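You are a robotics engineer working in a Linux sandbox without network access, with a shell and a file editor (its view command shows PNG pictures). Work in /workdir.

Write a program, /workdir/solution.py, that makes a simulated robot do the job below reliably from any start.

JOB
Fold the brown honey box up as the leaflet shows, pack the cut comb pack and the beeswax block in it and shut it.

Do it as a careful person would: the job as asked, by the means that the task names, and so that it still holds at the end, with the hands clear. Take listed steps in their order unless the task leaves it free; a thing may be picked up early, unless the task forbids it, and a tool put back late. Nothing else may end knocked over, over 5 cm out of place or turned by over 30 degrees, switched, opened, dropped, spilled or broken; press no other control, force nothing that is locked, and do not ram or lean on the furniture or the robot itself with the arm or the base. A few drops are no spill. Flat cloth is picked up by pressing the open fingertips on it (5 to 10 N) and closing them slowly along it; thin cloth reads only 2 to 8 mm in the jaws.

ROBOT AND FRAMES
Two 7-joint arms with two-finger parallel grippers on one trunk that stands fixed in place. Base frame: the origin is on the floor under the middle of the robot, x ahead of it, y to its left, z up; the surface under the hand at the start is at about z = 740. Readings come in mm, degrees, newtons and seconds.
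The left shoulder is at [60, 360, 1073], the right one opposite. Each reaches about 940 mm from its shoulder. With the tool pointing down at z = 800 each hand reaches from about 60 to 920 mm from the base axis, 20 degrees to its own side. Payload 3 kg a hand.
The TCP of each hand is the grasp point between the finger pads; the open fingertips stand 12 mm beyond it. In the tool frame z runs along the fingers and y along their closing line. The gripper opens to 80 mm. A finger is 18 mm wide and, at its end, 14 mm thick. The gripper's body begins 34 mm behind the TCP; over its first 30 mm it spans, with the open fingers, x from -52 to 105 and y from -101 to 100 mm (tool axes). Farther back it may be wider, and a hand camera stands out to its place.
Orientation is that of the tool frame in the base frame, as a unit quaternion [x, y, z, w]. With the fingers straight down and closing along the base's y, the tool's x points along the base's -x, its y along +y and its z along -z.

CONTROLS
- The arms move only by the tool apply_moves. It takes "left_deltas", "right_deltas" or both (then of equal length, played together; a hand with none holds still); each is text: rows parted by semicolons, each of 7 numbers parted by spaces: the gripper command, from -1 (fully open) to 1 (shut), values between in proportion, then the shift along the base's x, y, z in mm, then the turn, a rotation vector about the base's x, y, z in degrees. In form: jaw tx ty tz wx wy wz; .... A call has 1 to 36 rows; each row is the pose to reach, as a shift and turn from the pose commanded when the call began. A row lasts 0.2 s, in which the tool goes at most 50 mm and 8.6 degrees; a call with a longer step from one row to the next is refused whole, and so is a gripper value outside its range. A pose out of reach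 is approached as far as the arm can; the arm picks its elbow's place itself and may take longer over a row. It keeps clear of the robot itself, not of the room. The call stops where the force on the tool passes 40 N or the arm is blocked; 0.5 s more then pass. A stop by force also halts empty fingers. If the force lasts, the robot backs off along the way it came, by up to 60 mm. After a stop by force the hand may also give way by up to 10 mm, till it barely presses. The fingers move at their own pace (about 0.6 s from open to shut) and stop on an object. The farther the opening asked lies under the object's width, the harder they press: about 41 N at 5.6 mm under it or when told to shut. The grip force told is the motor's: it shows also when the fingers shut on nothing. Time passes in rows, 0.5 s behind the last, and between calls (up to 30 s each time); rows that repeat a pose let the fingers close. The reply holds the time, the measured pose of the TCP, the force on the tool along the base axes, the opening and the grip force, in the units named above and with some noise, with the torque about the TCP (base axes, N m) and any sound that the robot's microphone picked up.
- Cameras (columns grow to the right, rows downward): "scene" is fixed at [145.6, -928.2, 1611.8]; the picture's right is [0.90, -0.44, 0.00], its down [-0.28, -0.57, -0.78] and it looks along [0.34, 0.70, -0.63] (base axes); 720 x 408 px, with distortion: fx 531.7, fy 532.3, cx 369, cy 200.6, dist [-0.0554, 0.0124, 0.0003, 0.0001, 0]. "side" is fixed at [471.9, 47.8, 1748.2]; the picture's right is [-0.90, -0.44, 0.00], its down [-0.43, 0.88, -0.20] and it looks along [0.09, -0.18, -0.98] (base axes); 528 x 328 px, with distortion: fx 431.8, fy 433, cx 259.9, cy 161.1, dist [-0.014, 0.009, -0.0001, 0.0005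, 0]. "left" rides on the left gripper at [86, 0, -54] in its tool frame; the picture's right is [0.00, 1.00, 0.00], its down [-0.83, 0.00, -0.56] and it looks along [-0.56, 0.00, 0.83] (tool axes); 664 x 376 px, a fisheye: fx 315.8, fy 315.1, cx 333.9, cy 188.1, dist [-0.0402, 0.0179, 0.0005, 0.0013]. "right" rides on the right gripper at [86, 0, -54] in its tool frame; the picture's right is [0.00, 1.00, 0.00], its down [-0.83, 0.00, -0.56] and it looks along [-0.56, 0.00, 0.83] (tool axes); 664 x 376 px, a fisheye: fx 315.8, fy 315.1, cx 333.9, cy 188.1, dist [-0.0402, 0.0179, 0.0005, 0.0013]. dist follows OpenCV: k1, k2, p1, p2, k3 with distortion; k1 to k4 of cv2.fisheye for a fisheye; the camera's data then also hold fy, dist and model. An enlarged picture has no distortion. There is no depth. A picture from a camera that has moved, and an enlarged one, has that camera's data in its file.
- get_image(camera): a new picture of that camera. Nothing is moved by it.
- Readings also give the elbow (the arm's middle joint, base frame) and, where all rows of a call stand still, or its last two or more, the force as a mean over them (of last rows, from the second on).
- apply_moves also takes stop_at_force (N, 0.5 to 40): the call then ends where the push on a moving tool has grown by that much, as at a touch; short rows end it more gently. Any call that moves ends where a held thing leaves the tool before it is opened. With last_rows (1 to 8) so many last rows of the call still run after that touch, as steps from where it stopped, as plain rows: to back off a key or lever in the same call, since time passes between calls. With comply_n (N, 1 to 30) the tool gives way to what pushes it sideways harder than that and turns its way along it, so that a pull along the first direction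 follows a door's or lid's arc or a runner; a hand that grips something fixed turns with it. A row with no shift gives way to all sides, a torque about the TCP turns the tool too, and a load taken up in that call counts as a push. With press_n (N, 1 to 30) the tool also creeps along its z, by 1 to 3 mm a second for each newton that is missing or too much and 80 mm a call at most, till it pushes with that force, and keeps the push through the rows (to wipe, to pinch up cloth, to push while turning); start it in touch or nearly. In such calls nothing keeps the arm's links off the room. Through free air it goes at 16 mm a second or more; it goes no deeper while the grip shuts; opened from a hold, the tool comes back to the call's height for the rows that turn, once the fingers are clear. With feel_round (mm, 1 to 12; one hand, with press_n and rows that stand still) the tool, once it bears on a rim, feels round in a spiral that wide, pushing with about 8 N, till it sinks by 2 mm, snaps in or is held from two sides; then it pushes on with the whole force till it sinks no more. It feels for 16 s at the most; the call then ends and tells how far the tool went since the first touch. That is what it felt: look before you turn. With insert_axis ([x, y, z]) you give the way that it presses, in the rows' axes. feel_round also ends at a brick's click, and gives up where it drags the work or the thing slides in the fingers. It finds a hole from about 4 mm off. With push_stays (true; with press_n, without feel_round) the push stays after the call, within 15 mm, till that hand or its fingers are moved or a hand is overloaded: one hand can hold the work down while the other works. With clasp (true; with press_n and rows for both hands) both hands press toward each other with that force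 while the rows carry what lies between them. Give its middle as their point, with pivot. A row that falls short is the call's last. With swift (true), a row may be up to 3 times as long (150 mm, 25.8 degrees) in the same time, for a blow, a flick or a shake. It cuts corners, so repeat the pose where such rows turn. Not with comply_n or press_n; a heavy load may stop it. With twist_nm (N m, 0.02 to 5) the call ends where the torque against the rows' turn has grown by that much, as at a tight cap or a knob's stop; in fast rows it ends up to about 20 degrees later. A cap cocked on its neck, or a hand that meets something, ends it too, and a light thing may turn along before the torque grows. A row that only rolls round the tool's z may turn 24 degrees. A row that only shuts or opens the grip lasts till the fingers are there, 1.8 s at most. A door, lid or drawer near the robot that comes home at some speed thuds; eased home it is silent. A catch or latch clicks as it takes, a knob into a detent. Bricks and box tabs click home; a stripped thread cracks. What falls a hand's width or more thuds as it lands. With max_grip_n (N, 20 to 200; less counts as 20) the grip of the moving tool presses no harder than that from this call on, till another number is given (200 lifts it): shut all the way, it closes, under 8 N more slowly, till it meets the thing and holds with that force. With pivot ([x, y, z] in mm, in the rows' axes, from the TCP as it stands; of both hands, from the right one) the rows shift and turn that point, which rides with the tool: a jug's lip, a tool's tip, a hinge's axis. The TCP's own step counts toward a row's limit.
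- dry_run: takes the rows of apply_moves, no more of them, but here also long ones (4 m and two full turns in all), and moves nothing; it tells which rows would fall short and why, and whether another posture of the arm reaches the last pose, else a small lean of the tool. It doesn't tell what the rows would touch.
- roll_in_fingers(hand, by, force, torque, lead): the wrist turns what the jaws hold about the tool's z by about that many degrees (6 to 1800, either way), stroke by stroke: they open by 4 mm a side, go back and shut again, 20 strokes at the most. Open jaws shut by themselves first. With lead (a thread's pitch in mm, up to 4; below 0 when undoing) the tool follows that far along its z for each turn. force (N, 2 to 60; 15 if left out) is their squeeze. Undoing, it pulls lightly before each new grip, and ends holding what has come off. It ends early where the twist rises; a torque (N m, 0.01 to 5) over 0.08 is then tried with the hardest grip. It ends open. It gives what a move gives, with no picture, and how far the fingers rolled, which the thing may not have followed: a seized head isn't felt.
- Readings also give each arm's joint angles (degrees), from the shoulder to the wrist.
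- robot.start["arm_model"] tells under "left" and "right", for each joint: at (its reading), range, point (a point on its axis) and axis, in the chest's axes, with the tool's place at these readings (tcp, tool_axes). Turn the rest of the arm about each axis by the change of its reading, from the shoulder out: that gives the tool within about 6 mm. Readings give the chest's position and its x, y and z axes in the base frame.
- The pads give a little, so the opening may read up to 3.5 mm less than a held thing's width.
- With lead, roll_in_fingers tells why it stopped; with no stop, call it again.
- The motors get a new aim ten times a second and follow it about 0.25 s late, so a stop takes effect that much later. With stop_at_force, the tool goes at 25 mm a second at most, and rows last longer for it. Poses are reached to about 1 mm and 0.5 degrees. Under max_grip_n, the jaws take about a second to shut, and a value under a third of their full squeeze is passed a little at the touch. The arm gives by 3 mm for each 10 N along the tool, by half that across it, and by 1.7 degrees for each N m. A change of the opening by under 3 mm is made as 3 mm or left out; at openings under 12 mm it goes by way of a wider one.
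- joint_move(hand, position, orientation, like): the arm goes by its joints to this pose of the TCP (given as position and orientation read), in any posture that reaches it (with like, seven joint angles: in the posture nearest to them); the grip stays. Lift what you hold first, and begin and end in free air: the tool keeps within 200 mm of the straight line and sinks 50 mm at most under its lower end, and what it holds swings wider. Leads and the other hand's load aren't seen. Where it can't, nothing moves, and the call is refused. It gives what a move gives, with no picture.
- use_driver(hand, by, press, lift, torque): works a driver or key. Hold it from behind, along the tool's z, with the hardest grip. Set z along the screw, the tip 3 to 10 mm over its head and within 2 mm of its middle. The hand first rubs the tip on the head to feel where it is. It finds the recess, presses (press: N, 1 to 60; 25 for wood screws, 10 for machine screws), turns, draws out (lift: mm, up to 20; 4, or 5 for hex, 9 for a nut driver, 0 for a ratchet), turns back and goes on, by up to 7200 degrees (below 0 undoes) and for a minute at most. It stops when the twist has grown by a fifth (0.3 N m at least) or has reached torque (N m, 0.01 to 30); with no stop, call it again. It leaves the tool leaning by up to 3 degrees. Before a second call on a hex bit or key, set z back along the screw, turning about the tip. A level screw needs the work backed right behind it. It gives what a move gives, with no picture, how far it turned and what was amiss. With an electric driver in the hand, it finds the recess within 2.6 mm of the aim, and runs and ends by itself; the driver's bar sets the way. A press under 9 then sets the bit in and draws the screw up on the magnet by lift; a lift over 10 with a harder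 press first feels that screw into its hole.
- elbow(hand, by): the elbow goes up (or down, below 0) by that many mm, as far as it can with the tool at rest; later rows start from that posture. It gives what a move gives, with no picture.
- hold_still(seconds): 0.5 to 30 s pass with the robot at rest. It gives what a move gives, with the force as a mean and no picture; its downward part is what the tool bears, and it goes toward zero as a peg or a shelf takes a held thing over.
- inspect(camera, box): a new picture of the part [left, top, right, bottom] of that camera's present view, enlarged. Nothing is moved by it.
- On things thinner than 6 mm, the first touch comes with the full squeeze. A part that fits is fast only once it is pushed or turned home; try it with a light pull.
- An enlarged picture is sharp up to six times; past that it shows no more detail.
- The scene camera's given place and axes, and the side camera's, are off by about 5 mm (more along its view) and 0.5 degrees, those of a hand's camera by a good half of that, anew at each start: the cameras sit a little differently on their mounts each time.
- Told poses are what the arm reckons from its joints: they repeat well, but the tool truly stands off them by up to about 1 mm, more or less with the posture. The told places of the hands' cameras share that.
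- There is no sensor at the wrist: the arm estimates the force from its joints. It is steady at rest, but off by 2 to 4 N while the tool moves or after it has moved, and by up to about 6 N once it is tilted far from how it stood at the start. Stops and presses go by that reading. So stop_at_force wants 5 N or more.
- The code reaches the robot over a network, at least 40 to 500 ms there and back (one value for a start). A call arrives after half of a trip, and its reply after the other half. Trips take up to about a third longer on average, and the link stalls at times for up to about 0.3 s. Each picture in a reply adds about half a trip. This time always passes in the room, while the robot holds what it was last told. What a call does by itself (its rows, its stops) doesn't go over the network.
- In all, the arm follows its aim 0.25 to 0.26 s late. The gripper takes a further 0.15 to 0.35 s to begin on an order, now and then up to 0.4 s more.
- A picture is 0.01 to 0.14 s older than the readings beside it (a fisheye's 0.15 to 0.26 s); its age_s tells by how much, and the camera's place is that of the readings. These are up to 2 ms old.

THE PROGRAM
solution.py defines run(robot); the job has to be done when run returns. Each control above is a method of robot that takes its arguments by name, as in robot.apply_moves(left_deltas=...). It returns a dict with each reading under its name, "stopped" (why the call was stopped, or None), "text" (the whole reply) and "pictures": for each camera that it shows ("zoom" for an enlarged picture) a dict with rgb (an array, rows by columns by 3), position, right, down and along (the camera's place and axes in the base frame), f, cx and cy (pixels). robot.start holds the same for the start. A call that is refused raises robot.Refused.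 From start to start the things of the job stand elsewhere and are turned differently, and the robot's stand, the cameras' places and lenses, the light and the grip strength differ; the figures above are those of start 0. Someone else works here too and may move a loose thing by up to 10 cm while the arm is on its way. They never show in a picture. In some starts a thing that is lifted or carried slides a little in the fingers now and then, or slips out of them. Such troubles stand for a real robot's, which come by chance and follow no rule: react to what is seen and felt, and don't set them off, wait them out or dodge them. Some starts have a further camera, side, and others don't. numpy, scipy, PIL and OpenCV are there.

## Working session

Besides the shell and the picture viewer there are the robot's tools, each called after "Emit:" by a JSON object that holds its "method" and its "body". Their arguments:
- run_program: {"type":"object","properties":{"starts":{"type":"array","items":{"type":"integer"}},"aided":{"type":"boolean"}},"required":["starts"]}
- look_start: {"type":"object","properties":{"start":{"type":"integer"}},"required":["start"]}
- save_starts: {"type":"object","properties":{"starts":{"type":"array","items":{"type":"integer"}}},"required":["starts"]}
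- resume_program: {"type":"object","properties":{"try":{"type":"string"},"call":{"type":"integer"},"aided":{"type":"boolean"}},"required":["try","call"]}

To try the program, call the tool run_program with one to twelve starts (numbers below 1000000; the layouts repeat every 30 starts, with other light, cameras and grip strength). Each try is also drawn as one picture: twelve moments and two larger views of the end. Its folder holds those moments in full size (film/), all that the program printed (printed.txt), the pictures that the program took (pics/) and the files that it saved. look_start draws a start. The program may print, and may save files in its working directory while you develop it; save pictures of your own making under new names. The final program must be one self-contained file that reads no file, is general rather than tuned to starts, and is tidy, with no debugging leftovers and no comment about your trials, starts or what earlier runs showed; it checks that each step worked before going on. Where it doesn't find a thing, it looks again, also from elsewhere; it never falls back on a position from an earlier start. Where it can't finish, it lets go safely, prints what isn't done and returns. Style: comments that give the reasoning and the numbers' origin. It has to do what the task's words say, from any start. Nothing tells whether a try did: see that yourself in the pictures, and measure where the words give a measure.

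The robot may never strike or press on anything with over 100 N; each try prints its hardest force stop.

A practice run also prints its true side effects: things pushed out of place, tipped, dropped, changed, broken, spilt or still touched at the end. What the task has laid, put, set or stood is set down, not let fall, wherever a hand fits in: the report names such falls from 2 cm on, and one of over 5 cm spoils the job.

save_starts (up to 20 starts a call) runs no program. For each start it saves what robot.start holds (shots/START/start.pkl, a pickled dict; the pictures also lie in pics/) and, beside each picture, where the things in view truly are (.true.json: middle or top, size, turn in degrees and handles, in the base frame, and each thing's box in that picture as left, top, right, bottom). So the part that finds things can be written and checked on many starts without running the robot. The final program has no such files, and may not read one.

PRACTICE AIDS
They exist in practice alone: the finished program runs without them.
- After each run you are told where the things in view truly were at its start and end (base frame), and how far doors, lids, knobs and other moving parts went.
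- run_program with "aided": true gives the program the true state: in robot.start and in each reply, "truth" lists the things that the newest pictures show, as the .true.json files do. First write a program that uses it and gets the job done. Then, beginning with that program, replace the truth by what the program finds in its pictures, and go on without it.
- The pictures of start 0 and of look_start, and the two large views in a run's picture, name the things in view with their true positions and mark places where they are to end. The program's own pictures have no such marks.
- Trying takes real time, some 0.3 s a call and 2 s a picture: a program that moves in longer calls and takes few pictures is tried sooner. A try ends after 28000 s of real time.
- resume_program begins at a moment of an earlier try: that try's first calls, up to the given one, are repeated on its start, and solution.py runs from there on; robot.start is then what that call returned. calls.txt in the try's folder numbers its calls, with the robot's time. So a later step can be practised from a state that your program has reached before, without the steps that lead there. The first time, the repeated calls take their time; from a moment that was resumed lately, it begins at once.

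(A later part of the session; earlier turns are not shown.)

```bash
cd /workdir && cat src/e_shut.py; cat mkd; cat tools/lg.sh; cat tools/ed.py
```

```text
# ---------------------------------------------------------------------------------------------- lid and packing

class Packer(Folder):
    """Raises the lid, packs the goods and shuts the box."""

    def front_hold(self, z):
        """The right fingertips over the front wall, the hand leaning well away from the lid's path."""
        return self.box.tip(0, -58, z, -90, 44, 40, corner=1)

    def hold_front(self):
        self.holder = "right"
        self.move("right", self.front_hold(100), self.front_hold(51))
        self.move("right", self.front_hold(41), mm=1.3)

    def behind_lid(self, y, z, lean):
        return self.box.tip(0, y, z, 90, lean, 0, corner=-1)

    def pushing_lid(self, wall, lid):
        """The shut left fingers on the lid's outside, with the back wall and the lid creased by these angles.

        The wrist leans back as far as its camera clears the table, and the fingertips keep near enough to the
        lid's far edge for the palm, 46 mm behind them, not to catch the flap."""
        angle = wall + lid
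        hinge, along, outside = [HALF_Y, CARD / 2] + WALL * cs(wall), cs(angle), cs(angle - 90)
        height = (hinge + 80 * along)[1]
        lean = min(np.interp(angle, [110, 145], [50, 40]), 22 + np.degrees(np.arcsin(min(height - 6, 123) / 123)))
        skew = angle + lean - 90        # between the fingers and the lid
        if skew < 0:    # the lid's far edge rides on the fingers' back; the flap is 34 mm long and rests at 73 degrees
            tip = hinge + LID * along - min(22, 41 - 34 * cs(skew + 73)[0]) * cs(90 - lean)
        else:           # the nearer the hinge they push, the more it is the back wall that gives
            back = min(np.interp(skew, [0, 17, 46, 60], [22, 32, 48, 70]), np.interp(angle, [110, 135], [70, 43]))
            tip = hinge + (LID - back) * along
            if skew > 90:       # past square, their other edge is the one that touches
                tip += 2 * CORNER * cs(skew - 90)[1] * outside
        return self.behind_lid(*(tip + CARD / 2 * outside), lean)

    def push_lid(self, last):
        """Pins the box and pushes the lid up from behind until it stands at last degrees to the table.

        The back wall takes most of the turn until it meets the ears. Returns the way the hand went."""
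        wall, lid = self.state["back wall"], self.state["lid"]
        path = [self.pushing_lid(wall - 8, lid)]
        for angle in steps(wall + lid - 1, last, 5):
            raised = min(90, wall + 0.85 * (angle - wall - lid))
            path.append(self.pushing_lid(raised, angle - raised))
        behind = shifted(path[0], self.box.vector(0, 55))
        self.move("left", self.behind_lid(290, 160, 25))
        if wall + lid < 135:    # beyond that the flap hangs over the front wall, and the push is a downward one
            self.hold_front()
        self.move("left", behind, mm=25)
        self.move("left", path[0], mm=10)
        self.move("left", *path[1:], mm=5)
        return [behind] + path

    def start_back_wall(self):
        """Lifts the lid by a wing, as one stiff piece with the back wall, so that the lower crease gives first."""
        box, first = self.box, max(self.state["back wall"], 0)

        def handle(angle, height=17, gap=None):
            raised = turn(box.vector(1, 0), angle)
            rotation = raised @ box.tool(90, 28)
            inward = np.interp(angle - first, [0, 20], [0, 3.5])    # keeps the crease down on the table
            tips = box.point(0, HALF_Y, CARD / 2) + raised @ box.vector(WING_X, WALL + 62 - inward, height)
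            return tips - TIP * rotation[:, 2], rotation, gap

        self.move("left", handle(first, 90, 30))
        self.hold_front()
        self.move("left", handle(first), mm=8)
        self.move("left", handle(first, gap=0), max_grip_n=40)
        self.move("left", *map(handle, steps(first, 56, 3)), laden=True)    # any higher and the arms would meet
        self.wait(3)
        self.move("left", *map(handle, steps(56, 26, 4)))
        self.move("left", handle(26, gap=25), max_grip_n=200)
        self.move("left", handle(26, 70), mm=8)
        self.move("left", self.behind_lid(290, 160, 20))
        self.state["back wall"] = 24

    def stand_back_wall(self):
        """Stands the back wall against the ears; it springs back to half way."""
        path = self.push_lid(min(108 + self.state["lid"], 130))
        self.wait(2)
        self.move("left", *path[::-1], mm=12)
        self.move("left", self.behind_lid(290, 160, 20))
        self.state["back wall"] = 44

    def fold_back_wall(self):
        def recheck():
            self.look_over("right", 80, "back wall", "lid")

        def act():
            if self.state["back wall"] + self.state["lid"] < 18:    # too low for the fingers to get under the lid
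                self.start_back_wall()
            else:
                self.stand_back_wall()
            self.move("right", self.front_hold(100), mm=15)
            self.rest(*HANDS)
            recheck()

        self.rest(*HANDS)
        self.repeat("raising the back wall", lambda: self.state["back wall"] > 35, act, recheck, tries=5)

    def in_box(self, name):
        """Where one of the goods lies in the box, as X, Y and turn from along Y; None if it is not there."""
        box = self.box
        view = self.view("right", viewpoint(box.point(0, 10), box.yaw - 90, 260, -20))
        self.match([view], [])
        place = find_block(name, [view], CARD)
        if place is None or np.any(np.abs(self.box.local(place.origin)[:2]) > [HALF_X, HALF_Y]):
            return None
        return (*self.box.local(place.origin)[:2], wrap(place.yaw - self.box.yaw - 90, 180))

    def put_in(self, name, place, x, z):
        """Takes one of the goods over the front wall and lets go at X = x with the fingertips at height z."""
        place = self.grasp("right", name, place)
        box = self.box
        low, high = GRIP_Z + 12, GRIP_Z + 52
        self.carry("right", name, place.tip(0, 0, low, 0), place.tip(-110, 0, low, 0), box.tip(x, -150, low, -90))
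        self.carry("right", name, box.tip(x, -125, high, -90), box.tip(x, 4, high, -90), mm=25)
        self.carry("right", name, box.tip(x, 4, z + 5, -90), mm=6)
        self.move("right", box.tip(x, 4, z, -90), mm=1.5)
        self.move("right", box.tip(x, 4, z, -90, gap=self.arms.gap("right") + 4), max_grip_n=200)
        self.move("right", box.tip(x, 4, 60, -90), mm=6)

    def pack(self, name, place, x, z):
        lying = None

        def act():
            nonlocal lying
            self.put_in(name, place, x, z)
            recheck()

        def recheck():
            nonlocal lying, place
            lying = self.in_box(name)
            if lying is None:
                place = self.locate(name)
                self.rest(*HANDS)

        self.repeat(f"packing the {name}", lambda: lying is not None, act, recheck, tries=4)
        return lying

    def pack_goods(self, places):
        """Both lie lengthwise along Y. The walls leave the fingers no room to set the comb down far to the side,
        so it is pushed there; the wax is let go with the fingertips just over the comb, 12 mm above the bottom."""
        self.pack("comb pack", places["comb pack"], -15, GRIP_Z + CARD + 0.5)

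        def pushing(x, z):
            return self.box.tip(x, 4, z, -90, gap=0)

        self.move("right", pushing(38, 90), pushing(38, 60))
        self.move("right", pushing(38, 12), mm=8)
        self.move("right", pushing(4, 12), mm=3)
        self.move("right", pushing(12, 14), pushing(12, 100), mm=15)
        self.in_box("comb pack")
        self.pack("wax block", places["wax block"], 21, CARD + GOODS["comb pack"][2] + 1)

    def tuck_flap(self):
        """Step 8. The left hand swings the lid over while the right one bends the flap in behind the front wall."""
        def guiding(y, z, lean=30):
            return self.box.tip(0, y, z, -90, lean, 40, corner=-1)

        def tucking(lid, flap, radius=25):
            # The fingertips' edge on the flap's outside, never so low that the fingers meet the front wall.
            y, z = ([HALF_Y, CARD / 2 + WALL] + LID * cs(90 + lid)
                    + radius * cs(90 + lid + flap) + CARD / 2 * cs(lid + flap))
            return guiding(y, max(z, 54.5))

        self.push_lid(145)
        if self.holder:
            self.move("right", self.front_hold(50), guiding(-85, 64, 44), mm=4)
        self.move("right", guiding(-88, 92), mm=4 if self.holder else 20)
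        self.holder = None
        self.move("left", self.pushing_lid(90, 63), mm=2)
        self.state.update({"back wall": 88, "lid": 65})
        self.match([self.view("right")], [])
        self.move("right", *(tucking(63, flap) for flap in (42, 60, 75, 90, 106)), mm=2)
        down = ((67, 25), (71, 25), (74, 21), (77, 16))
        self.move_both({"left": [self.pushing_lid(90, lid) for lid, _ in down],
                        "right": [tucking(lid, 104, radius) for lid, radius in down]}, mm=1.5)
        self.move("right", guiding(-80, 58), mm=3)
        self.move("right", guiding(-110, 110), mm=15)

    def press_lid(self):
        """Presses the lid home and gives its creases time to set."""
        for lid in (82, 86, 89, 92, 95):
            self.move("left", self.pushing_lid(90, lid), mm=2)
            if self.arms.push("left") > 18:
                break
        self.wait(10)
        self.move("left", shifted(self.arms.aim["left"], 10 * UP), mm=2)
        self.move("left", shifted(self.arms.aim["left"], self.box.vector(0, 40, 60)), mm=15)
        self.state.update({"back wall": 88, "lid": 92, "flap": 87})

    def shut(self):
        """Only the flap's friction behind the front wall keeps the lid down, so a lid that stays down is tucked in."""
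        def angle():
            return self.state["back wall"] + self.state["lid"]

        def recheck():
            self.rest(*HANDS)
            self.move("left", AWAY["left"])
            self.look("right", [self.above("right", 30), viewpoint(self.box.point(0, 20, 20), self.box.yaw - 170, 280, 12)],
                      "back wall", "lid")
            self.rest(*HANDS)

        def act():
            if angle() < 165:
                self.tuck_flap()
            else:
                self.move("left", *(shifted(self.pushing_lid(90, 72), z * UP, 0) for z in (80, 10)), mm=20)
            self.press_lid()
            recheck()

        self.rest("left")
        self.look_over("right", 80, "back wall", "lid")
        self.rest("right")
        self.repeat("shutting the lid", lambda: angle() > 175, act, recheck, tries=4)


def run(robot):
    job = Packer(robot)
    places = {}

    def set_up():
        job.survey()
        # The hands need 165 mm of table before the box's middle and 205 mm of air behind it.
        work = Frame(min(max(470, job.near + 165), job.far - 205), -45, 0)
        for name, offset in (("wax block", 65), ("comb pack", -65)):
            places[name] = job.park(name, work.origin[0] + offset)
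        job.bring_blank(work)

    def fold_ears():
        job.fold_ears(1)
        job.lift_front_edge()
        job.fold_ears(-1)

    def crease_lid():
        job.rest(*HANDS)
        for name, goal, least in (("right wing", 92, 86), ("left wing", 92, 86), ("right wing", 92, 86), ("flap", 73, 64)):
            job.fold_lid_part(name, goal, least)

    plan = [("clear the work place", set_up), ("fold the sides up", job.fold_sides), ("fold the ears in", fold_ears),
            ("roll and lock the front wall", job.fold_front), ("crease the wings and the flap", crease_lid),
            ("raise the back wall", job.fold_back_wall), ("pack the goods", lambda: job.pack_goods(places)),
            ("shut the lid", job.shut)]
    try:
        while plan:
            plan[0][1]()
            plan.pop(0)
        print("The box is folded, packed and shut.")
    except Trouble as trouble:
        print(f"Stopped: {trouble}. Not done: {', '.join(name for name, _ in plan)}.")
    try:
        job.withdraw()
    except Trouble as trouble:
        print(f"The hands could not be drawn clear: {trouble}.")
#!/bin/bash
cat src/[a-e]_*.py dev/log.py "$@" > solution.py
#!/bin/bash
# usage: lg.sh run first last  -> compact log
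awk -v a=${2:-0} -v b=${3:-9999} '{ if ($1 ~ /^[0-9]+$/) n=$1; if (n>=a && n<=b) print }' runs/$1/log.txt | grep -v 'get_image *$' | sed -E 's/ +/ /g; s/ 74[12] y/ y/; s/ t0 / /; s/stopped in //; s/the force on the tool passed its limit//; s/\(the reading.*//' | cut -c1-${4:-200}
def sub(path, *pairs):
    s = open(path).read()
    for a, b in pairs:
        assert s.count(a) == 1, (path, s.count(a), a[:80])
        s = s.replace(a, b)
    open(path, 'w').write(s)
def between(path, first, last, new):
    """replace from the start of `first` up to (not including) `last`"""
    s = open(path).read()
    assert s.count(first) == 1, (path, s.count(first), first)
    i = s.index(first); j = s.index(last, i + 1) if last else len(s)
    open(path, 'w').write(s[:i] + new + s[j:])
```

```bash
cd /workdir && cat dev/log.py; grep -n "meet the other\|take that pose" runs/053_start*/log.txt | cut -c1-330
```

```text
# ---------------------------------------------------------------- development only
import traceback, pickle
np.set_printoptions(precision=1, suppress=True, linewidth=200)
TRUTH = {}
def note_truth(r):
    t = r.get('truth')
    if t:
        for x in (t['things'] if isinstance(t, dict) else t):
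            TRUTH[x['name'].replace('brown honey box ', '') if x['name'] != 'lid' else 'jar lid'] = dict(x, t=id(t))
def true_frame(name='brown honey box'):
    t = TRUTH[name]; c = np.array(t['centre'], float); yaw = t['yaw']
    l, w = TRUTH.get('lid'), TRUTH.get('back wall')
    if name == 'brown honey box' and l and w and l['t'] == t['t'] and abs(l['now']) < 3 and abs(w['now']) < 3:
        d = np.array(l['centre']) - c; yaw += np.clip(wrap(np.degrees(np.arctan2(-d[0], d[1])) - yaw), -.5, .5)
    return Frame(c[0], c[1], yaw)
def log(*a): open('log.txt', 'a').write(' '.join(str(x) for x in a) + '\n')
_call = Arms.call; _old = {}
def call(s, control, **k):
    r = _call(s, control, **k); note_truth(r); s.n = getattr(s, 'n', 0) + 1
    st = [f for f in traceback.extract_stack() if f.filename.endswith('solution.py') and f.name not in ('call', 'send', 'move', 'move_both', '<genexpr>', '<lambda>', 'wait', '<listcomp>')][-1]
    out = '%3d %6.1f %s:%d ' % (s.n, s.readings['time_s'], st.name, st.lineno)
    B = WORLD
    if 'brown honey box' in TRUTH:
        t = TRUTH['brown honey box']; B = true_frame(); out += 'box %.0f %.0f %.0f y%.1f t%.0f ' % (*t['centre'], B.yaw, t['tilt'])
    elif getattr(s, 'job', None) is not None and getattr(s.job, 'box', None) is not None: B = s.job.box
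    for h in HANDS:
        if h + '_deltas' in k:
            p, R = s.pose(h); g = s.gap(h); a = B.local(p + R @ [0, -g / 2, TIP]); c = B.local(p + R @ [0, g / 2, TIP]); F = B.axes.T @ r[h + '_force']
            out += '%s(%.1f %.1f %.1f)(%.1f %.1f %.1f) g%.1f f%.1f F(%.0f %.0f %.0f) ' % (h[0].upper(), *a, *c, g, s.grip(h), *F)
        elif abs(s.push(h)) > 7: out += '%sF%.0f ' % (h[0].upper(), s.push(h))
    if control != 'apply_moves': out += control + ' '
    for n, v in TRUTH.items():
        if 'now' in v and _old.get(n, 0) != round(v['now']): _old[n] = round(v['now']); out += '%s=%d ' % (''.join(w[0] for w in n.split()), _old[n])
    if control == 'joint_move' or st.name == 'rest' or 'out of reach' in r['text']: out += ' '.join(str(np.round(s.readings[h + '_joint angles']).astype(int)) for h in HANDS).replace('  ', ' ')
    if r.get('stopped'): out += 'STOP ' + r['stopped'][:90]
    for l in r['text'].split('\n'):
        if 'heard' in l or 'out of reach' in l: out += ' ' + l[:150]
    log(out)
    if control == 'get_image' and r.get('truth'): pickle.dump((s.n, k['camera'], s.readings['time_s'], dict(TRUTH), [s.pose(h) for h in HANDS]), open('truth.pkl', 'ab'))
    return r
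Arms.call = call
TN = {n: n.replace('wing', 'lid wing').replace('flap', 'lid flap') for n in CREASES}
def errs(s):
    out = 'SEE %.1f %.1f y%.1f ' % tuple(s.state[k] for k in PLACE)
    if 'brown honey box' in TRUTH:
        B = true_frame(); out += 'err(%.1f %.1f %.1f) ' % (*B.local(s.box.origin)[:2], wrap(s.box.yaw - B.yaw))
    return out + ' '.join('%s=%.0f/%s' % (''.join(w[0] for w in TN[n].split()), s.state[n], '%.0f' % TRUTH[TN[n]]['now'] if TN[n] in TRUTH else '?') for n in CREASES if abs(s.state[n]) > 2 or abs(TRUTH.get(TN[n], {}).get('now', 0)) > 2)
_fit = fit_box; AG = []
def fit_box(*a, **k):
    r = _fit(*a, **k); AG.append('%.2f' % r[2]); return r
_match = Bench.match
def match(s, views, loose):
    AG.clear(); before = dict(s.state); r = _match(s, views, loose); log('   ', errs(s), 'ag', *AG, r)
    pickle.dump((s.arms.n, before, loose, dict(s.state), s.mounts, len(views)), open('looks.pkl', 'ab')); return r
Bench.match = match
_survey = Bench.survey
def survey(s):
    s.arms.job = s; note_truth(s.arms.robot.start); _survey(s); log('   ', errs(s), 'ag', *AG, s.mounts, 'near far', s.near, s.far)
Bench.survey = survey
_find = find_block
def find_block(name, views, floor=0.0):
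    F = _find(name, views, floor); t = TRUTH.get({'comb pack': 'cut comb pack', 'wax block': 'beeswax block'}[name])
    log('    FIND', name, F and (F.origin[:2], round(F.yaw)), *(('err', F.origin[:2] - t['centre'][:2], round(wrap(F.yaw - t['yaw'], 180), 1)) if F and t else ())); return F
_run = run
def run(robot):
    try: _run(robot)
    except Exception as e: print('ERR', repr(e)[:200], [f.lineno for f in traceback.extract_tb(e.__traceback__)])
runs/053_start13/log.txt:254:227  522.6 raise_front:1039 box 493 -39 741 y2.5 t0 LF19 R(1.0 -37.8 54.8)(1.0 -37.8 54.8) g0.0 f29.7 F(-0 -9 8) [ 31 34  9 127 20 12 -69] [ 48  24 -14 133  62  25 -115] right hand out of reach, approached as far as the arm can: row 1 (row 1: the arm would meet the other arm; short by 4.0 mm and 1.0 
runs/053_start2/log.txt:275:249  603.7 lock_front:1081 box 516 -38 741 y-1.1 t0 LF18 R(-1.0 -69.2 12.8)(-0.9 -49.0 12.8) g20.2 f0.2 F(1 1 2) wt=78 [ 26 31  1 131 -1 18 -63] [ 24 36  4 114 10 50 20] right hand out of reach, approached as far as the arm can: row 1 (row 1: the arm can't take that pose from this posture; short by 0.
runs/053_start24/log.txt:250:223  488.1 raise_front:1039 box 496 -40 741 y1.8 t0 LF20 R(-0.7 -40.0 55.0)(-0.7 -40.0 55.0) g0.0 f13.9 F(1 -10 6) fw=100 [ 31 35  8 126 20 13 -70] [ 45  23 -12 134  61  24 -113] right hand out of reach, approached as far as the arm can: row 1 (row 1: the arm would meet the other arm; short by 4.0 mm
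runs/053_start3/log.txt:236:211  468.7 raise_front:1039 box 508 -41 741 y2.5 t0 LF19 R(-0.6 -37.0 55.3)(-0.6 -37.0 55.3) g0.0 f24.3 F(-2 -9 8) [ 30 36  8 124 18 13 -68] [ 44  25 -12 131  59  26 -113] right hand out of reach, approached as far as the arm can: row 1 (row 1: the arm would meet the other arm; short by 4.0 mm and 1.0
runs/053_start4/log.txt:237:212  491.9 raise_front:1039 box 485 -38 741 y2.8 t0 LF18 R(-0.8 -38.6 55.0)(-0.8 -38.6 55.0) g0.0 f26.0 F(-3 -9 11) iw=40 [ 31 34  9 129 20 11 -68] [ 39  22  -5 135  58  22 -112] right hand out of reach, approached as far as the arm can: row 1 (row 1: the arm would meet the other arm; short by 4.0 mm 
runs/053_start6/log.txt:239:214  531.9 raise_front:1039 box 448 -38 741 y0.0 t0 LF21 R(-0.7 -35.4 54.9)(-0.7 -35.4 54.9) g0.0 f19.9 F(-0 -6 7) lfe=147 rfe=148 [ 32 32 11 134 23  8 -72] [ 76  24 -37 139  79  29 -120] right hand out of reach, approached as far as the arm can: row 1 (row 1: the arm would meet the other arm; short b
```

```bash
cd /workdir && cat runs/053_start6/printed.txt | cut -c1-250 | head -30; cat runs/053_start10/printed.txt | cut -c1-200 | head -30; cat runs/053_start1/printed.txt | cut -c1-200 | head
```

```text
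locking the front wall: right hand out of reach, approached as far as the arm can: row 1 (row 1: the arm would meet the other arm; short by 4.0 mm and 1.0 degrees)
locking the front wall: stopped in row 2 (right hand): the force on the tool passed its limit at 45 N (the readings are from after the stop); the commanded pose is now the measured one
locking the front wall: stopped in row 3 (right hand): the force on the tool passed its limit at 40 N (the readings are from after the stop); the commanded pose is now the measured one
locking the front wall: stopped in row 3 (right hand): the force on the tool passed its limit at 40 N (the readings are from after the stop); the commanded pose is now the measured one
locking the front wall: stopped in row 3 (right hand): the force on the tool passed its limit at 40 N (the readings are from after the stop); the commanded pose is now the measured one
locking the front wall: stopped in row 2 (right hand): the force on the tool passed its limit at 40 N (the readings are from after the stop); the commanded pose is now the measured one
locking the front wall: stopped in row 3 (right hand): the force on the tool passed its limit at 40 N (the readings are from after the stop); the commanded pose is now the measured one
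Stopped: no success with locking the front wall. Not done: roll and lock the front wall, crease the wings and the flap, raise the back wall, pack the goods, shut the lid.
lifting the right side: stopped in row 1 (right hand): the force on the tool passed its limit at 40 N (the readings are from after the stop); the commanded pose is now the measured one
lifting the right side: stopped in row 1 (right hand): the force on the tool passed its limit at 40 N (the readings are from after the stop); the commanded pose is now the measured one
lifting the right side: stopped in row 1 (right hand): the force on the tool passed its limit at 40 N (the readings are from after the stop); the commanded pose is now the measured one
lifting the right side: stopped in row 1 (right hand): the force on the tool passed its limit at 40 N (the readings are from after the stop); the commanded pose is now the measured one
lifting the right side: stopped in row 1 (right hand): the force on the tool passed its limit at 40 N (the readings are from after the stop); the commanded pose is now the measured one
lifting the right side: stopped in row 1 (right hand): the force on the tool passed its limit at 40 N (the readings are from after the stop); the commanded pose is now the measured one
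lifting the right side: stopped in row 1 (right hand): the force on the tool passed its limit at 40 N (the readings are from after the stop); the commanded pose is now the measured one
folding the right side: no success with lifting the right side
lifting the right side: stopped in row 1 (right hand): the force on the tool passed its limit at 40 N (the readings are from after the stop); the commanded pose is now the measured one
lifting the right side: stopped in row 19 (right hand): the force on the tool passed its limit at 40 N (the readings are from after the stop); the commanded pose is now the measured one
lifting the right side: stopped in row 1 (right hand): the force on the tool passed its limit at 40 N (the readings are from after the stop); the commanded pose is now the measured one
lifting the right side: stopped in row 1 (right hand): the force on the tool passed its limit at 40 N (the readings are from after the stop); the commanded pose is now the measured one
folding the right wing: the box is not to be seen
Stopped: the box is not to be seen. Not done: crease the wings and the flap, raise the back wall, pack the goods, shut the lid.
folding the front ears: stopped in row 29 (left hand): the force on the tool passed its limit at 40 N (the readings are from after the stop); the commanded pose is now the measured one
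folding the front ears: stopped in row 10 (left hand): the force on the tool passed its limit at 40 N (the readings are from after the stop); the commanded pose is now the measured one
folding the front ears: stopped in row 22 (left hand): the force on the tool passed its limit at 40 N (the readings are from after the stop); the commanded pose is now the measured one
folding the front ears: stopped in row 22 (left hand): the force on the tool passed its limit at 40 N (the readings are from after the stop); the commanded pose is now the measured one
Stopped: no success with folding the front ears. Not done: fold the ears in, roll and lock the front wall, crease the wings and the flap, raise the back wall, pack the goods, shut the lid.
```

```bash
cd /workdir && tools/lg.sh 053_start6 205 245 260
```

```text
205 502.2 lift_off:654 box 447 -38 y0.0 L(-40.1 132.7 63.8)(40.0 132.5 64.0) g80.1 f0.1 F(-2 -0 0) ls=79 
206 504.9 rest:520 box 447 -38 y0.0 L(-67.1 368.4 229.7)(13.0 368.2 229.9) g80.1 f0.1 F(-1 -1 1) [ 11 -26 -7 159 -4 46 -82] [ 23 12 11 150 -7 18 -50]
207 506.7 view:513 box 447 -38 y0.0 R(39.2 -20.2 205.4)(-40.4 -20.1 205.4) g79.6 f0.0 F(0 -1 1) 
 SEE 446.7 -35.9 y-0.1 err(-0.3 2.1 -0.1) iw=26/23 rs=82/80 rfe=92/83 rbe=121/77 ls=79/79 lfe=100/84 lbe=121/78 ag 1.00 1.00 True
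209 510.2 rest:520 box 447 -38 y0.0 R(12.5 -292.5 230.1)(-67.1 -292.6 229.7) g79.6 f0.0 F(-0 -1 2) [ 11 -26 -7 159 -4 46 -82] [ 14 -26 -10 159 -6 46 -81]
210 513.4 raise_front:1035 box 447 -38 y0.0 R(-1.0 -176.3 9.2)(-1.0 -176.3 9.2) g0.0 f19.8 F(0 0 1) 
211 517.9 raise_front:1037 box 447 -38 y0.0 L(-25.1 43.4 12.1)(24.9 43.3 12.0) g50.0 f0.0 F(-0 -1 3) 
212 521.4 raise_front:1038 box 447 -38 y0.0 L(-24.8 43.9 4.3)(25.2 43.9 4.3) g50.0 f0.1 F(-5 4 21) 
213 530.8 raise_front:1039 box 448 -38 y0.0 LF22 R(-0.6 -35.7 55.0)(-0.6 -35.7 55.0) g0.0 f19.7 F(2 -7 7) ls=78 lfe=148 rbe=78 fw=99 wt=32 rs=78 rfe=149 iw=42 
214 531.9 raise_front:1039 box 448 -38 y0.0 LF21 R(-0.7 -35.4 54.9)(-0.7 -35.4 54.9) g0.0 f19.9 F(-0 -6 7) lfe=147 rfe=148 [ 32 32 11 134 23 8 -72] [ 76 24 -37 139 79 29 -120] right hand out of reach, approached as far as the arm can: row 1 (row 1: the arm wou
215 535.9 draw_out:628 box 448 -38 y0.0 LF21 R(-1.7 -59.4 120.5)(-1.7 -59.4 120.5) g0.0 f19.4 F(0 -1 0) lfe=86 fw=52 wt=14 rfe=86 iw=25 
216 537.2 draw_out:630 box 448 -38 y0.0 LF20 R(-1.3 -60.1 201.1)(-1.3 -60.1 201.1) g0.0 f19.7 F(1 -1 1) 
217 539.5 rest:520 box 448 -38 y0.0 LF21 R(-29.1 -292.3 229.7)(-29.1 -292.3 229.7) g0.0 f19.9 F(-0 -1 -1) [ 32 32 11 134 23 8 -72] [ 41 -32 -38 158 -25 50 -66]
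218 541.5 rest:527 box 448 -38 y0.0 LF21 joint_move [ 32 32 11 134 23 8 -72] [ 13 -26 -9 159 -5 46 -81]
219 545.7 draw_out:628 box 448 -38 y0.0 L(-36.9 57.7 73.0)(38.1 57.8 73.1) g75.0 f0.0 F(-0 -0 2) lbe=75 rbe=74 
220 547.0 draw_out:630 box 448 -38 y0.0 L(-37.2 57.9 152.8)(37.8 58.0 152.9) g75.0 f0.0 F(-0 -2 1) 
221 549.6 rest:520 box 448 -38 y0.0 L(-65.8 368.1 229.7)(9.2 368.0 229.7) g75.0 f0.1 F(-1 -1 1) [ 14 -26 -10 159 -6 47 -81] [ 13 -26 -9 159 -6 46 -81]
222 552.1 view:513 box 448 -38 y0.0 R(38.5 -30.7 204.9)(-41.6 -30.4 204.6) g80.1 f0.0 F(-0 -2 2) 
 SEE 447.8 -35.0 y-0.0 err(-0.2 3.0 -0.0) fw=57/52 wt=0/14 iw=28/25 rs=80/78 rfe=92/86 rbe=121/74 ls=79/78 lfe=100/86 lbe=121/75 ag 0.97 0.98 True
224 556.2 lock_front:1057 box 448 -38 y0.0 R(-0.0 -147.4 130.4)(0.1 -107.4 130.4) g40.0 f0.1 F(-1 -1 3) 
225 559.0 hold_down:650 box 448 -38 y0.0 L(-40.3 162.9 5.9)(39.5 162.8 5.9) g79.9 f0.0 F(-1 -1 2) 
226 561.7 hold_down:651 box 448 -38 y0.0 L(-40.4 162.9 2.7)(39.4 162.8 2.7) g79.9 f0.0 F(-7 4 23) 
227 563.6 lock_front:1060 box 448 -38 y0.0 LF23 R(-0.3 -132.1 39.6)(-0.3 -101.6 65.6) g40.1 f0.5 F(-1 -2 3) fw=38 wt=22 iw=41 
228 568.4 lock_front:1061 box 448 -38 y0.0 LF23 R(-0.2 -62.3 36.2)(-0.0 -31.5 62.0) g40.1 f0.2 F(2 -4 2) lfe=105 fw=93 wt=25 rfe=105 iw=39 
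229 569.7 lock_front:1064 box 448 -38 y0.0 LF23 R(-0.2 -61.0 37.2)(-0.3 -25.7 56.7) g40.3 f0.9 F(-1 -5 3) lfe=115 fw=94 wt=30 rfe=115 iw=45 
230 570.9 lock_front:1064 box 448 -38 y0.0 LF23 R(-0.0 -60.5 37.6)(0.1 -22.7 51.4) g40.3 f1.0 F(-3 -7 7) ls=77 lfe=122 fw=96 wt=33 rs=77 rfe=123 iw=50 
231 572.2 lock_front:1064 box 448 -38 y0.0 LF24 R(0.6 -60.3 38.0)(0.5 -22.1 50.1) g40.1 f0.6 F(0 -4 10) ls=78 lfe=123 wt=34 rs=78 rfe=125 
232 573.6 lock_front:1064 box 448 -38 y0.0 LF21 R(0.9 -60.3 38.6)(0.8 -21.6 48.8) g40.0 f0.2 F(-10 -10 36) ls=79 lfe=124 rs=79 rfe=126 iw=52 
233 574.7 lock_front:1064 box 450 -34 y0.4 R(-0.3 -68.0 39.5)(-0.6 -19.7 51.8) g49.8 f1.6 F(1 -1 2) lfe=111 fw=94 wt=33 rfe=111 STOP row 2 (right hand):  at 45 N 
234 578.8 draw_out:628 box 450 -34 y0.5 R(-1.0 -98.8 101.7)(-1.1 -26.6 119.9) g74.5 f0.1 F(1 -2 3) lfe=86 fw=54 wt=15 rfe=86 iw=29 
235 580.0 draw_out:630 box 450 -34 y0.7 R(-1.6 -98.9 182.1)(-1.5 -26.5 199.6) g74.5 f0.0 F(-1 -1 1) 
236 583.5 rest:520 box 450 -34 y0.7 R(3.5 -297.2 227.4)(-71.0 -296.1 226.8) g74.5 f0.1 F(1 0 1) [ 28 26 2 143 -4 11 -56] [ 26 -27 -23 159 -14 47 -75]
237 587.5 draw_out:628 box 450 -34 y0.7 L(-39.7 160.0 72.3)(40.2 158.9 72.3) g79.9 f0.1 F(-1 2 1) 
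238 588.7 draw_out:630 box 450 -34 y0.7 L(-40.3 159.3 151.8)(39.6 158.2 152.0) g79.9 f0.1 F(1 -0 -1) 
239 591.0 rest:520 box 450 -34 y0.7 L(-66.4 364.9 229.1)(13.5 363.8 229.1) g79.9 f0.1 F(-0 -1 1) [ 13 -26 -9 159 -5 46 -82] [ 26 -27 -23 159 -14 47 -75]
240 593.4 view:513 box 450 -34 y0.7 R(37.0 -33.7 205.3)(-42.6 -33.2 205.5) g79.6 f0.1 F(0 -1 2) 
 SEE 450.1 -30.4 y0.5 err(0.2 3.6 -0.2) fw=55/54 wt=0/15 iw=42/29 rs=81/79 rfe=92/86 rbe=121/74 ls=80/79 lfe=100/86 lbe=121/75 ag 0.97 0.97 True
242 597.3 lock_front:1057 box 450 -34 y0.7 R(-0.2 -146.0 130.3)(0.1 -106.6 130.3) g39.4 f0.0 F(0 -1 2) 
243 599.9 hold_down:650 box 450 -34 y0.7 L(-40.0 163.3 5.6)(39.9 163.0 5.8) g79.9 f0.0 F(-1 0 3) 
244 602.6 hold_down:651 box 450 -34 y0.7 L(-40.1 164.0 2.9)(39.8 163.6 2.7) g79.9 f0.1 F(-7 6 27) 
245 604.7 lock_front:1060 box 450 -34 y0.7 LF28 R(-0.2 -131.8 39.2)(-0.3 -101.5 64.4) g39.4 f0.1 F(0 0 1) 
```

```bash
cd /workdir && tools/lg.sh 053_start8 215 285 200 | grep -v get_image | head -70
```

```text
215 437.4 act:1015 box 565 -42 y3.2 L(-36.2 78.8 66.0)(-36.2 78.8 66.0) g0.0 f33.6 F(2 1 0) RF18 lbe=79 ls=77 
216 438.4 lift_off:654 box 565 -42 y3.2 R(39.3 -130.9 64.5)(-40.6 -129.4 64.3) g80.0 f0.0 F(4 -0 -1) 
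217 440.7 rest:520 box 565 -42 y3.2 R(-121.0 -281.1 229.8)(-200.8 -276.9 229.6) g80.0 f0.0 F(2 -1 1) [ 37 27 -2 123 2 30 -54] [ 8 -26 -3 159 -2 46 -84]
218 442.3 view:513 box 565 -42 y3.2 L(-38.3 23.5 205.0)(41.7 22.1 204.9) g80.0 f0.1 F(0 1 2) 
 SEE 565.0 -42.3 y2.9 err(-0.0 -0.3 -0.3) rs=80/79 rfe=-9/-8 rbe=117/81 ls=78/77 lfe=-11/-11 lbe=113/79 ag 0.97 0.97 True
220 445.6 rest:520 box 565 -42 y3.2 L(-164.7 381.6 230.2)(-84.8 376.9 230.0) g80.0 f0.0 F(1 -1 2) [ 27 -28 -24 159 -15 48 -74] [ 8 -26 -3 159 -2 46 -84]
221 448.8 view:513 box 565 -42 y3.2 R(-22.5 -8.2 164.7)(-22.0 71.8 164.8) g80.0 f0.1 F(1 -1 -1) 
 SEE 565.7 -41.7 y3.3 err(0.8 0.3 0.1) rs=81/79 rfe=-9/-8 rbe=117/81 ls=78/77 lfe=-11/-11 lbe=113/79 ag 1.00 1.00 True
223 451.5 bite:812 box 565 -42 y3.2 R(0.8 -157.8 7.0)(0.5 -88.8 11.7) g69.1 f0.0 F(1 -1 -0) 
224 453.3 bite:813 box 565 -42 y3.2 R(0.9 -157.5 1.1)(0.5 -88.8 5.5) g68.8 f0.0 F(1 -1 2) 
225 455.1 bite:815 box 565 -40 y3.2 R(1.0 -152.2 0.9)(0.7 -83.0 5.1) g69.4 f1.2 F(1 -1 2) 
226 457.1 bite:817 box 565 -38 y3.2 R(1.6 -152.7 0.5)(1.2 -83.6 2.7) g69.1 f0.1 F(-4 -4 18) 
227 458.1 bite:819 box 565 -38 y3.2 R(1.6 -152.7 0.4)(1.2 -83.6 2.6) g69.1 f0.1 F(-6 -4 23) 
228 459.3 bite:821 box 565 -36 y3.5 R(1.1 -152.7 0.5)(1.3 -87.9 2.5) g64.8 f7.1 F(-7 -5 24) wt=1 
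229 464.1 stroke:842 box 565 -35 y3.6 R(1.7 -134.7 37.1)(2.0 -86.3 8.7) g56.1 f2.2 F(-1 -10 19) wt=21 iw=35 
230 467.7 stroke:843 box 565 -35 y3.6 RF19 hold_still 
231 469.5 stroke:848 box 564 -35 y3.5 R(1.1 -134.1 47.2)(1.0 -86.5 18.7) g55.5 f0.1 F(1 -0 -1) wt=7 iw=15 
232 471.2 stroke:849 box 564 -35 y3.5 R(0.9 -156.0 110.6)(1.1 -76.3 110.8) g79.7 f0.0 F(2 -1 -1) 
233 472.8 view:513 box 564 -35 y3.5 R(-20.6 -14.2 164.8)(-20.7 65.5 165.1) g79.7 f0.1 F(1 0 -0) 
 SEE 564.0 -34.5 y3.6 err(0.0 0.5 0.1) wt=-0/7 iw=23/15 rs=81/79 rfe=-9/-8 rbe=117/81 ls=78/77 lfe=-11/-11 lbe=113/79 ag 0.88 0.89 True
235 476.4 rest:520 box 564 -35 y3.5 L(-161.4 375.2 229.8)(-81.6 370.1 229.6) g80.0 f0.1 F(1 2 2) R(-122.2 -288.2 229.4)(-201.8 -283.6 229.8) g79.7 f0.0 F(1 -1 0) [ 27 -28 -24 159 -14 48 -74] [ 17 -26 
236 478.9 view:513 box 564 -35 y3.5 R(40.4 -21.6 204.5)(-39.3 -21.5 204.2) g79.7 f0.0 F(1 -0 -0) 
 SEE 564.4 -34.0 y3.5 err(0.5 0.9 0.0) wt=0/7 iw=23/15 rs=80/79 rfe=-9/-8 rbe=117/81 ls=78/77 lfe=-11/-11 lbe=113/79 ag 0.87 0.87 True
238 481.0 act:1004 box 564 -35 y3.5 R(22.4 -99.5 119.4)(-21.3 -99.5 119.4) g43.7 f0.0 F(1 -0 -0) 
239 483.6 hold_down:650 box 564 -35 y3.5 L(-39.8 130.5 6.5)(40.2 130.7 6.3) g80.0 f0.1 F(-1 1 3) 
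240 486.0 hold_down:651 box 564 -35 y3.5 L(-39.5 130.7 2.7)(40.5 130.9 2.7) g80.0 f0.1 F(-6 6 23) 
241 488.1 act:1010 box 564 -35 y3.5 LF23 R(96.8 -97.5 10.7)(53.1 -97.4 10.9) g43.7 f0.2 F(2 1 -1) 
242 495.1 act:1011 box 564 -35 y3.5 LF23 R(37.8 -34.8 16.2)(37.8 -34.8 16.2) g0.0 f31.4 F(-0 -1 -0) rs=81 rfe=144 
243 499.7 act:1012 box 564 -35 y3.5 LF22 hold_still 
244 502.5 act:1015 box 564 -35 y3.5 LF22 R(31.2 -77.0 66.3)(31.2 -77.0 66.3) g0.0 f31.6 F(1 -1 -1) rs=80 rfe=83 
245 504.7 act:1010 box 564 -35 y3.5 LF23 R(-52.6 -96.1 11.4)(-96.9 -96.0 11.2) g44.3 f0.1 F(1 -0 0) 
246 511.7 act:1011 box 564 -35 y3.5 LF22 R(-37.1 -34.6 16.6)(-37.1 -34.6 16.6) g0.0 f31.5 F(1 -2 -0) ls=83 lfe=145 
247 516.3 act:1012 box 565 -35 y3.6 LF22 hold_still 
248 519.1 act:1015 box 565 -35 y3.6 LF23 R(-31.6 -76.8 66.4)(-31.6 -76.8 66.4) g0.0 f31.7 F(2 -0 -2) lfe=83 
249 520.1 lift_off:654 box 564 -35 y3.5 L(-39.7 131.0 64.0)(40.3 131.2 63.8) g80.0 f0.0 F(2 1 0) ls=80 
250 522.5 rest:520 box 564 -35 y3.5 L(-161.5 375.2 230.4)(-81.6 370.8 230.4) g80.0 f0.0 F(1 1 2) rs=79 [ 28 -28 -24 159 -15 48 -74] [ 17 24 9 129 -8 27 -61]
251 524.1 view:513 box 564 -35 y3.5 R(40.2 -21.3 204.5)(-39.5 -21.6 204.8) g79.7 f0.1 F(3 -1 -1) 
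 SEE 564.8 -34.0 y3.6 err(0.9 0.9 0.1) wt=0/7 iw=22/15 rs=80/79 rfe=104/83 rbe=117/81 ls=81/80 lfe=116/83 lbe=113/79 ag 0.90 0.91 True
253 527.3 rest:520 box 564 -35 y3.5 R(-122.2 -288.1 229.7)(-201.7 -283.4 229.7) g79.7 f0.1 F(2 -2 -0) [ 28 -28 -24 159 -15 48 -73] [ 11 -26 -7 159 -4 47 -82]
254 530.7 raise_front:1035 box 564 -35 y4.0 R(0.1 -177.8 9.7)(0.1 -177.8 9.7) g0.0 f24.3 F(1 -0 -1) 
255 535.1 raise_front:1037 box 564 -35 y3.5 L(-24.2 43.4 12.5)(25.7 43.4 12.4) g49.9 f0.1 F(1 1 3) 
256 538.3 raise_front:1038 box 565 -35 y3.6 L(-24.7 42.9 4.5)(25.2 42.9 4.5) g49.9 f0.3 F(-3 3 17) rbe=80 
257 547.2 raise_front:1039 box 565 -35 y3.6 LF17 R(0.9 -39.2 54.5)(0.9 -39.2 54.5) g0.0 f24.1 F(2 -12 4) rs=78 rfe=149 rbe=81 fw=99 wt=33 iw=29 ls=78 lfe=150 
258 548.8 raise_front:1039 box 565 -34 y3.6 LF16 R(1.3 -32.3 50.6)(1.3 -32.3 50.6) g0.0 f23.9 F(-3 -13 18) rfe=148 wt=57 iw=22 lbe=80 
259 555.4 raise_front:1042 box 566 -34 y3.9 LF16 RF17 hold_still rfe=150 wt=59 iw=20 
260 559.4 raise_front:1043 box 566 -34 y3.9 LF17 R(-2.1 -128.8 98.6)(-2.1 -128.8 98.6) g0.0 f24.5 F(1 -1 -0) rfe=89 fw=57 wt=32 iw=18 lfe=89 
261 560.6 lift_off:654 box 565 -34 y3.6 L(-25.2 41.5 80.7)(24.7 41.4 80.7) g49.9 f0.1 F(1 0 1) lbe=79 
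262 563.4 rest:520 box 565 -34 y3.6 L(-147.5 373.8 229.4)(-97.7 370.6 229.4) g49.9 f0.1 F(1 1 0) [ 29 -28 -26 159 -16 48 -73] [-30 30 47 128 -23 30 -61]
263 565.0 view:513 box 565 -34 y3.6 R(39.3 -32.3 204.7)(-40.4 -32.2 204.4) g79.7 f0.3 F(1 -0 -2) 
 SEE 565.5 -32.6 y3.8 err(0.6 1.4 0.2) fw=56/57 wt=24/32 iw=26/18 rs=79/78 rfe=104/89 rbe=117/81 ls=79/78 lfe=115/89 lbe=113/79 ag 0.97 0.98 True
265 568.4 lock_front:1057 box 565 -34 y4.0 R(-0.5 -148.3 129.4)(-0.2 -108.6 129.4) g39.7 f0.1 F(2 -1 -1) 
266 571.1 hold_down:650 box 565 -34 y3.6 L(-40.0 161.0 6.6)(40.0 161.0 6.6) g80.0 f0.1 F(0 1 2) 
267 573.5 hold_down:651 box 565 -34 y3.6 L(-39.9 161.3 2.8)(40.1 161.3 2.8) g80.0 f0.1 F(-6 6 22) 
268 575.1 lock_front:1060 box 566 -34 y3.9 LF22 R(-0.7 -132.9 39.1)(-0.6 -102.5 64.6) g39.7 f0.0 F(1 1 0) 
269 579.7 lock_front:1061 box 566 -34 y3.6 LF21 R(0.2 -63.8 35.8)(0.1 -33.4 61.3) g39.7 f0.1 F(1 -3 -0) rfe=99 fw=92 wt=39 iw=25 lfe=99 
270 580.7 lock_front:1064 box 566 -34 y3.6 LF20 R(-0.1 -62.8 38.1)(-0.1 -28.2 57.5) g39.7 f0.1 F(-1 -3 3) rs=79 wt=40 iw=34 ls=79 
271 581.7 lock_front:1064 box 566 -34 y3.6 LF20 R(0.5 -62.3 37.7)(0.4 -25.0 51.4) g39.7 f0.1 F(1 -3 4) rs=80 rfe=98 wt=39 iw=49 ls=80 lfe=98 
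272 582.7 lock_front:1064 box 566 -34 y3.6 LF20 R(0.8 -62.5 35.3)(0.4 -24.6 47.2) g39.7 f0.1 F(-1 -5 10) wt=37 iw=58 
273 584.0 lock_front:1064 box 566 -34 y3.6 LF21 R(1.7 -62.8 27.3)(1.4 -24.2 36.5) g39.7 f0.6 F(3 -3 4) rs=82 rfe=94 fw=91 wt=38 iw=76 ls=82 lfe=94 
274 585.5 lock_front:1064 box 566 -34 y3.6 LF20 R(1.4 -62.7 25.5)(1.3 -30.9 30.1) g32.2 f6.1 F(2 -5 10) rs=83 rfe=93 wt=35 iw=93 ls=83 lfe=93 
275 586.5 lock_front:1064 box 566 -34 y3.6 LF20 R(1.3 -63.1 24.0)(1.2 -35.3 26.4) g27.9 f13.4 F(-1 -7 16) rs=84 rfe=92 fw=90 wt=38 iw=100 ls=84 lfe=92 
276 588.0 lock_front:1064 box 566 -34 y3.6 LF20 R(1.6 -63.6 22.3)(1.6 -43.5 23.1) g20.1 f7.8 F(-1 -5 16) rs=86 rfe=90 fw=89 wt=45 iw=109 ls=86 lfe=90 
277 589.4 lock_front:1064 box 566 -34 y3.9 R(0.8 -62.7 19.3)(0.8 -51.5 19.3) g11.2 f4.8 F(2 -1 0) rs=87 fw=90 wt=54 iw=120 ls=87 STOP row 2 (right hand): the held thing left the tool; the commanded po
278 591.4 lock_front:1064 box 566 -35 y3.9 L(-39.0 161.8 2.7)(41.0 161.5 2.7) g80.0 f0.1 F(-6 3 22) wt=53 iw=119 
279 592.2 lock_front:1064 box 566 -35 y3.9 LF21 R(2.0 -62.4 19.1)(2.0 -49.7 19.1) g12.7 f5.3 F(5 -7 5) fw=91 iw=118 
280 593.8 lock_front:1067 box 566 -35 y3.6 LF22 R(0.9 -62.5 18.0)(0.9 -49.8 18.0) g12.7 f5.3 F(-1 -7 3) wt=52 iw=120 
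281 595.4 lock_front:1069 box 566 -35 y3.6 LF21 R(1.4 -62.7 15.4)(1.4 -50.0 15.4) g12.7 f5.1 F(1 -7 8) wt=53 
282 596.4 lock_front:1069 box 566 -35 y3.6 LF21 R(1.4 -62.6 13.1)(1.4 -49.9 13.1) g12.7 f4.7 F(-0 -5 8) 
283 597.4 lock_front:1069 box 566 -35 y3.6 LF21 R(1.6 -62.7 12.2)(1.6 -50.0 12.2) g12.7 f4.7 F(-2 -6 10) rs=88 wt=54 ls=88 
284 598.4 lock_front:1069 box 566 -35 y3.6 LF21 R(1.8 -62.5 11.2)(1.8 -49.8 11.2) g12.7 f5.0 F(-3 -7 12) 
```

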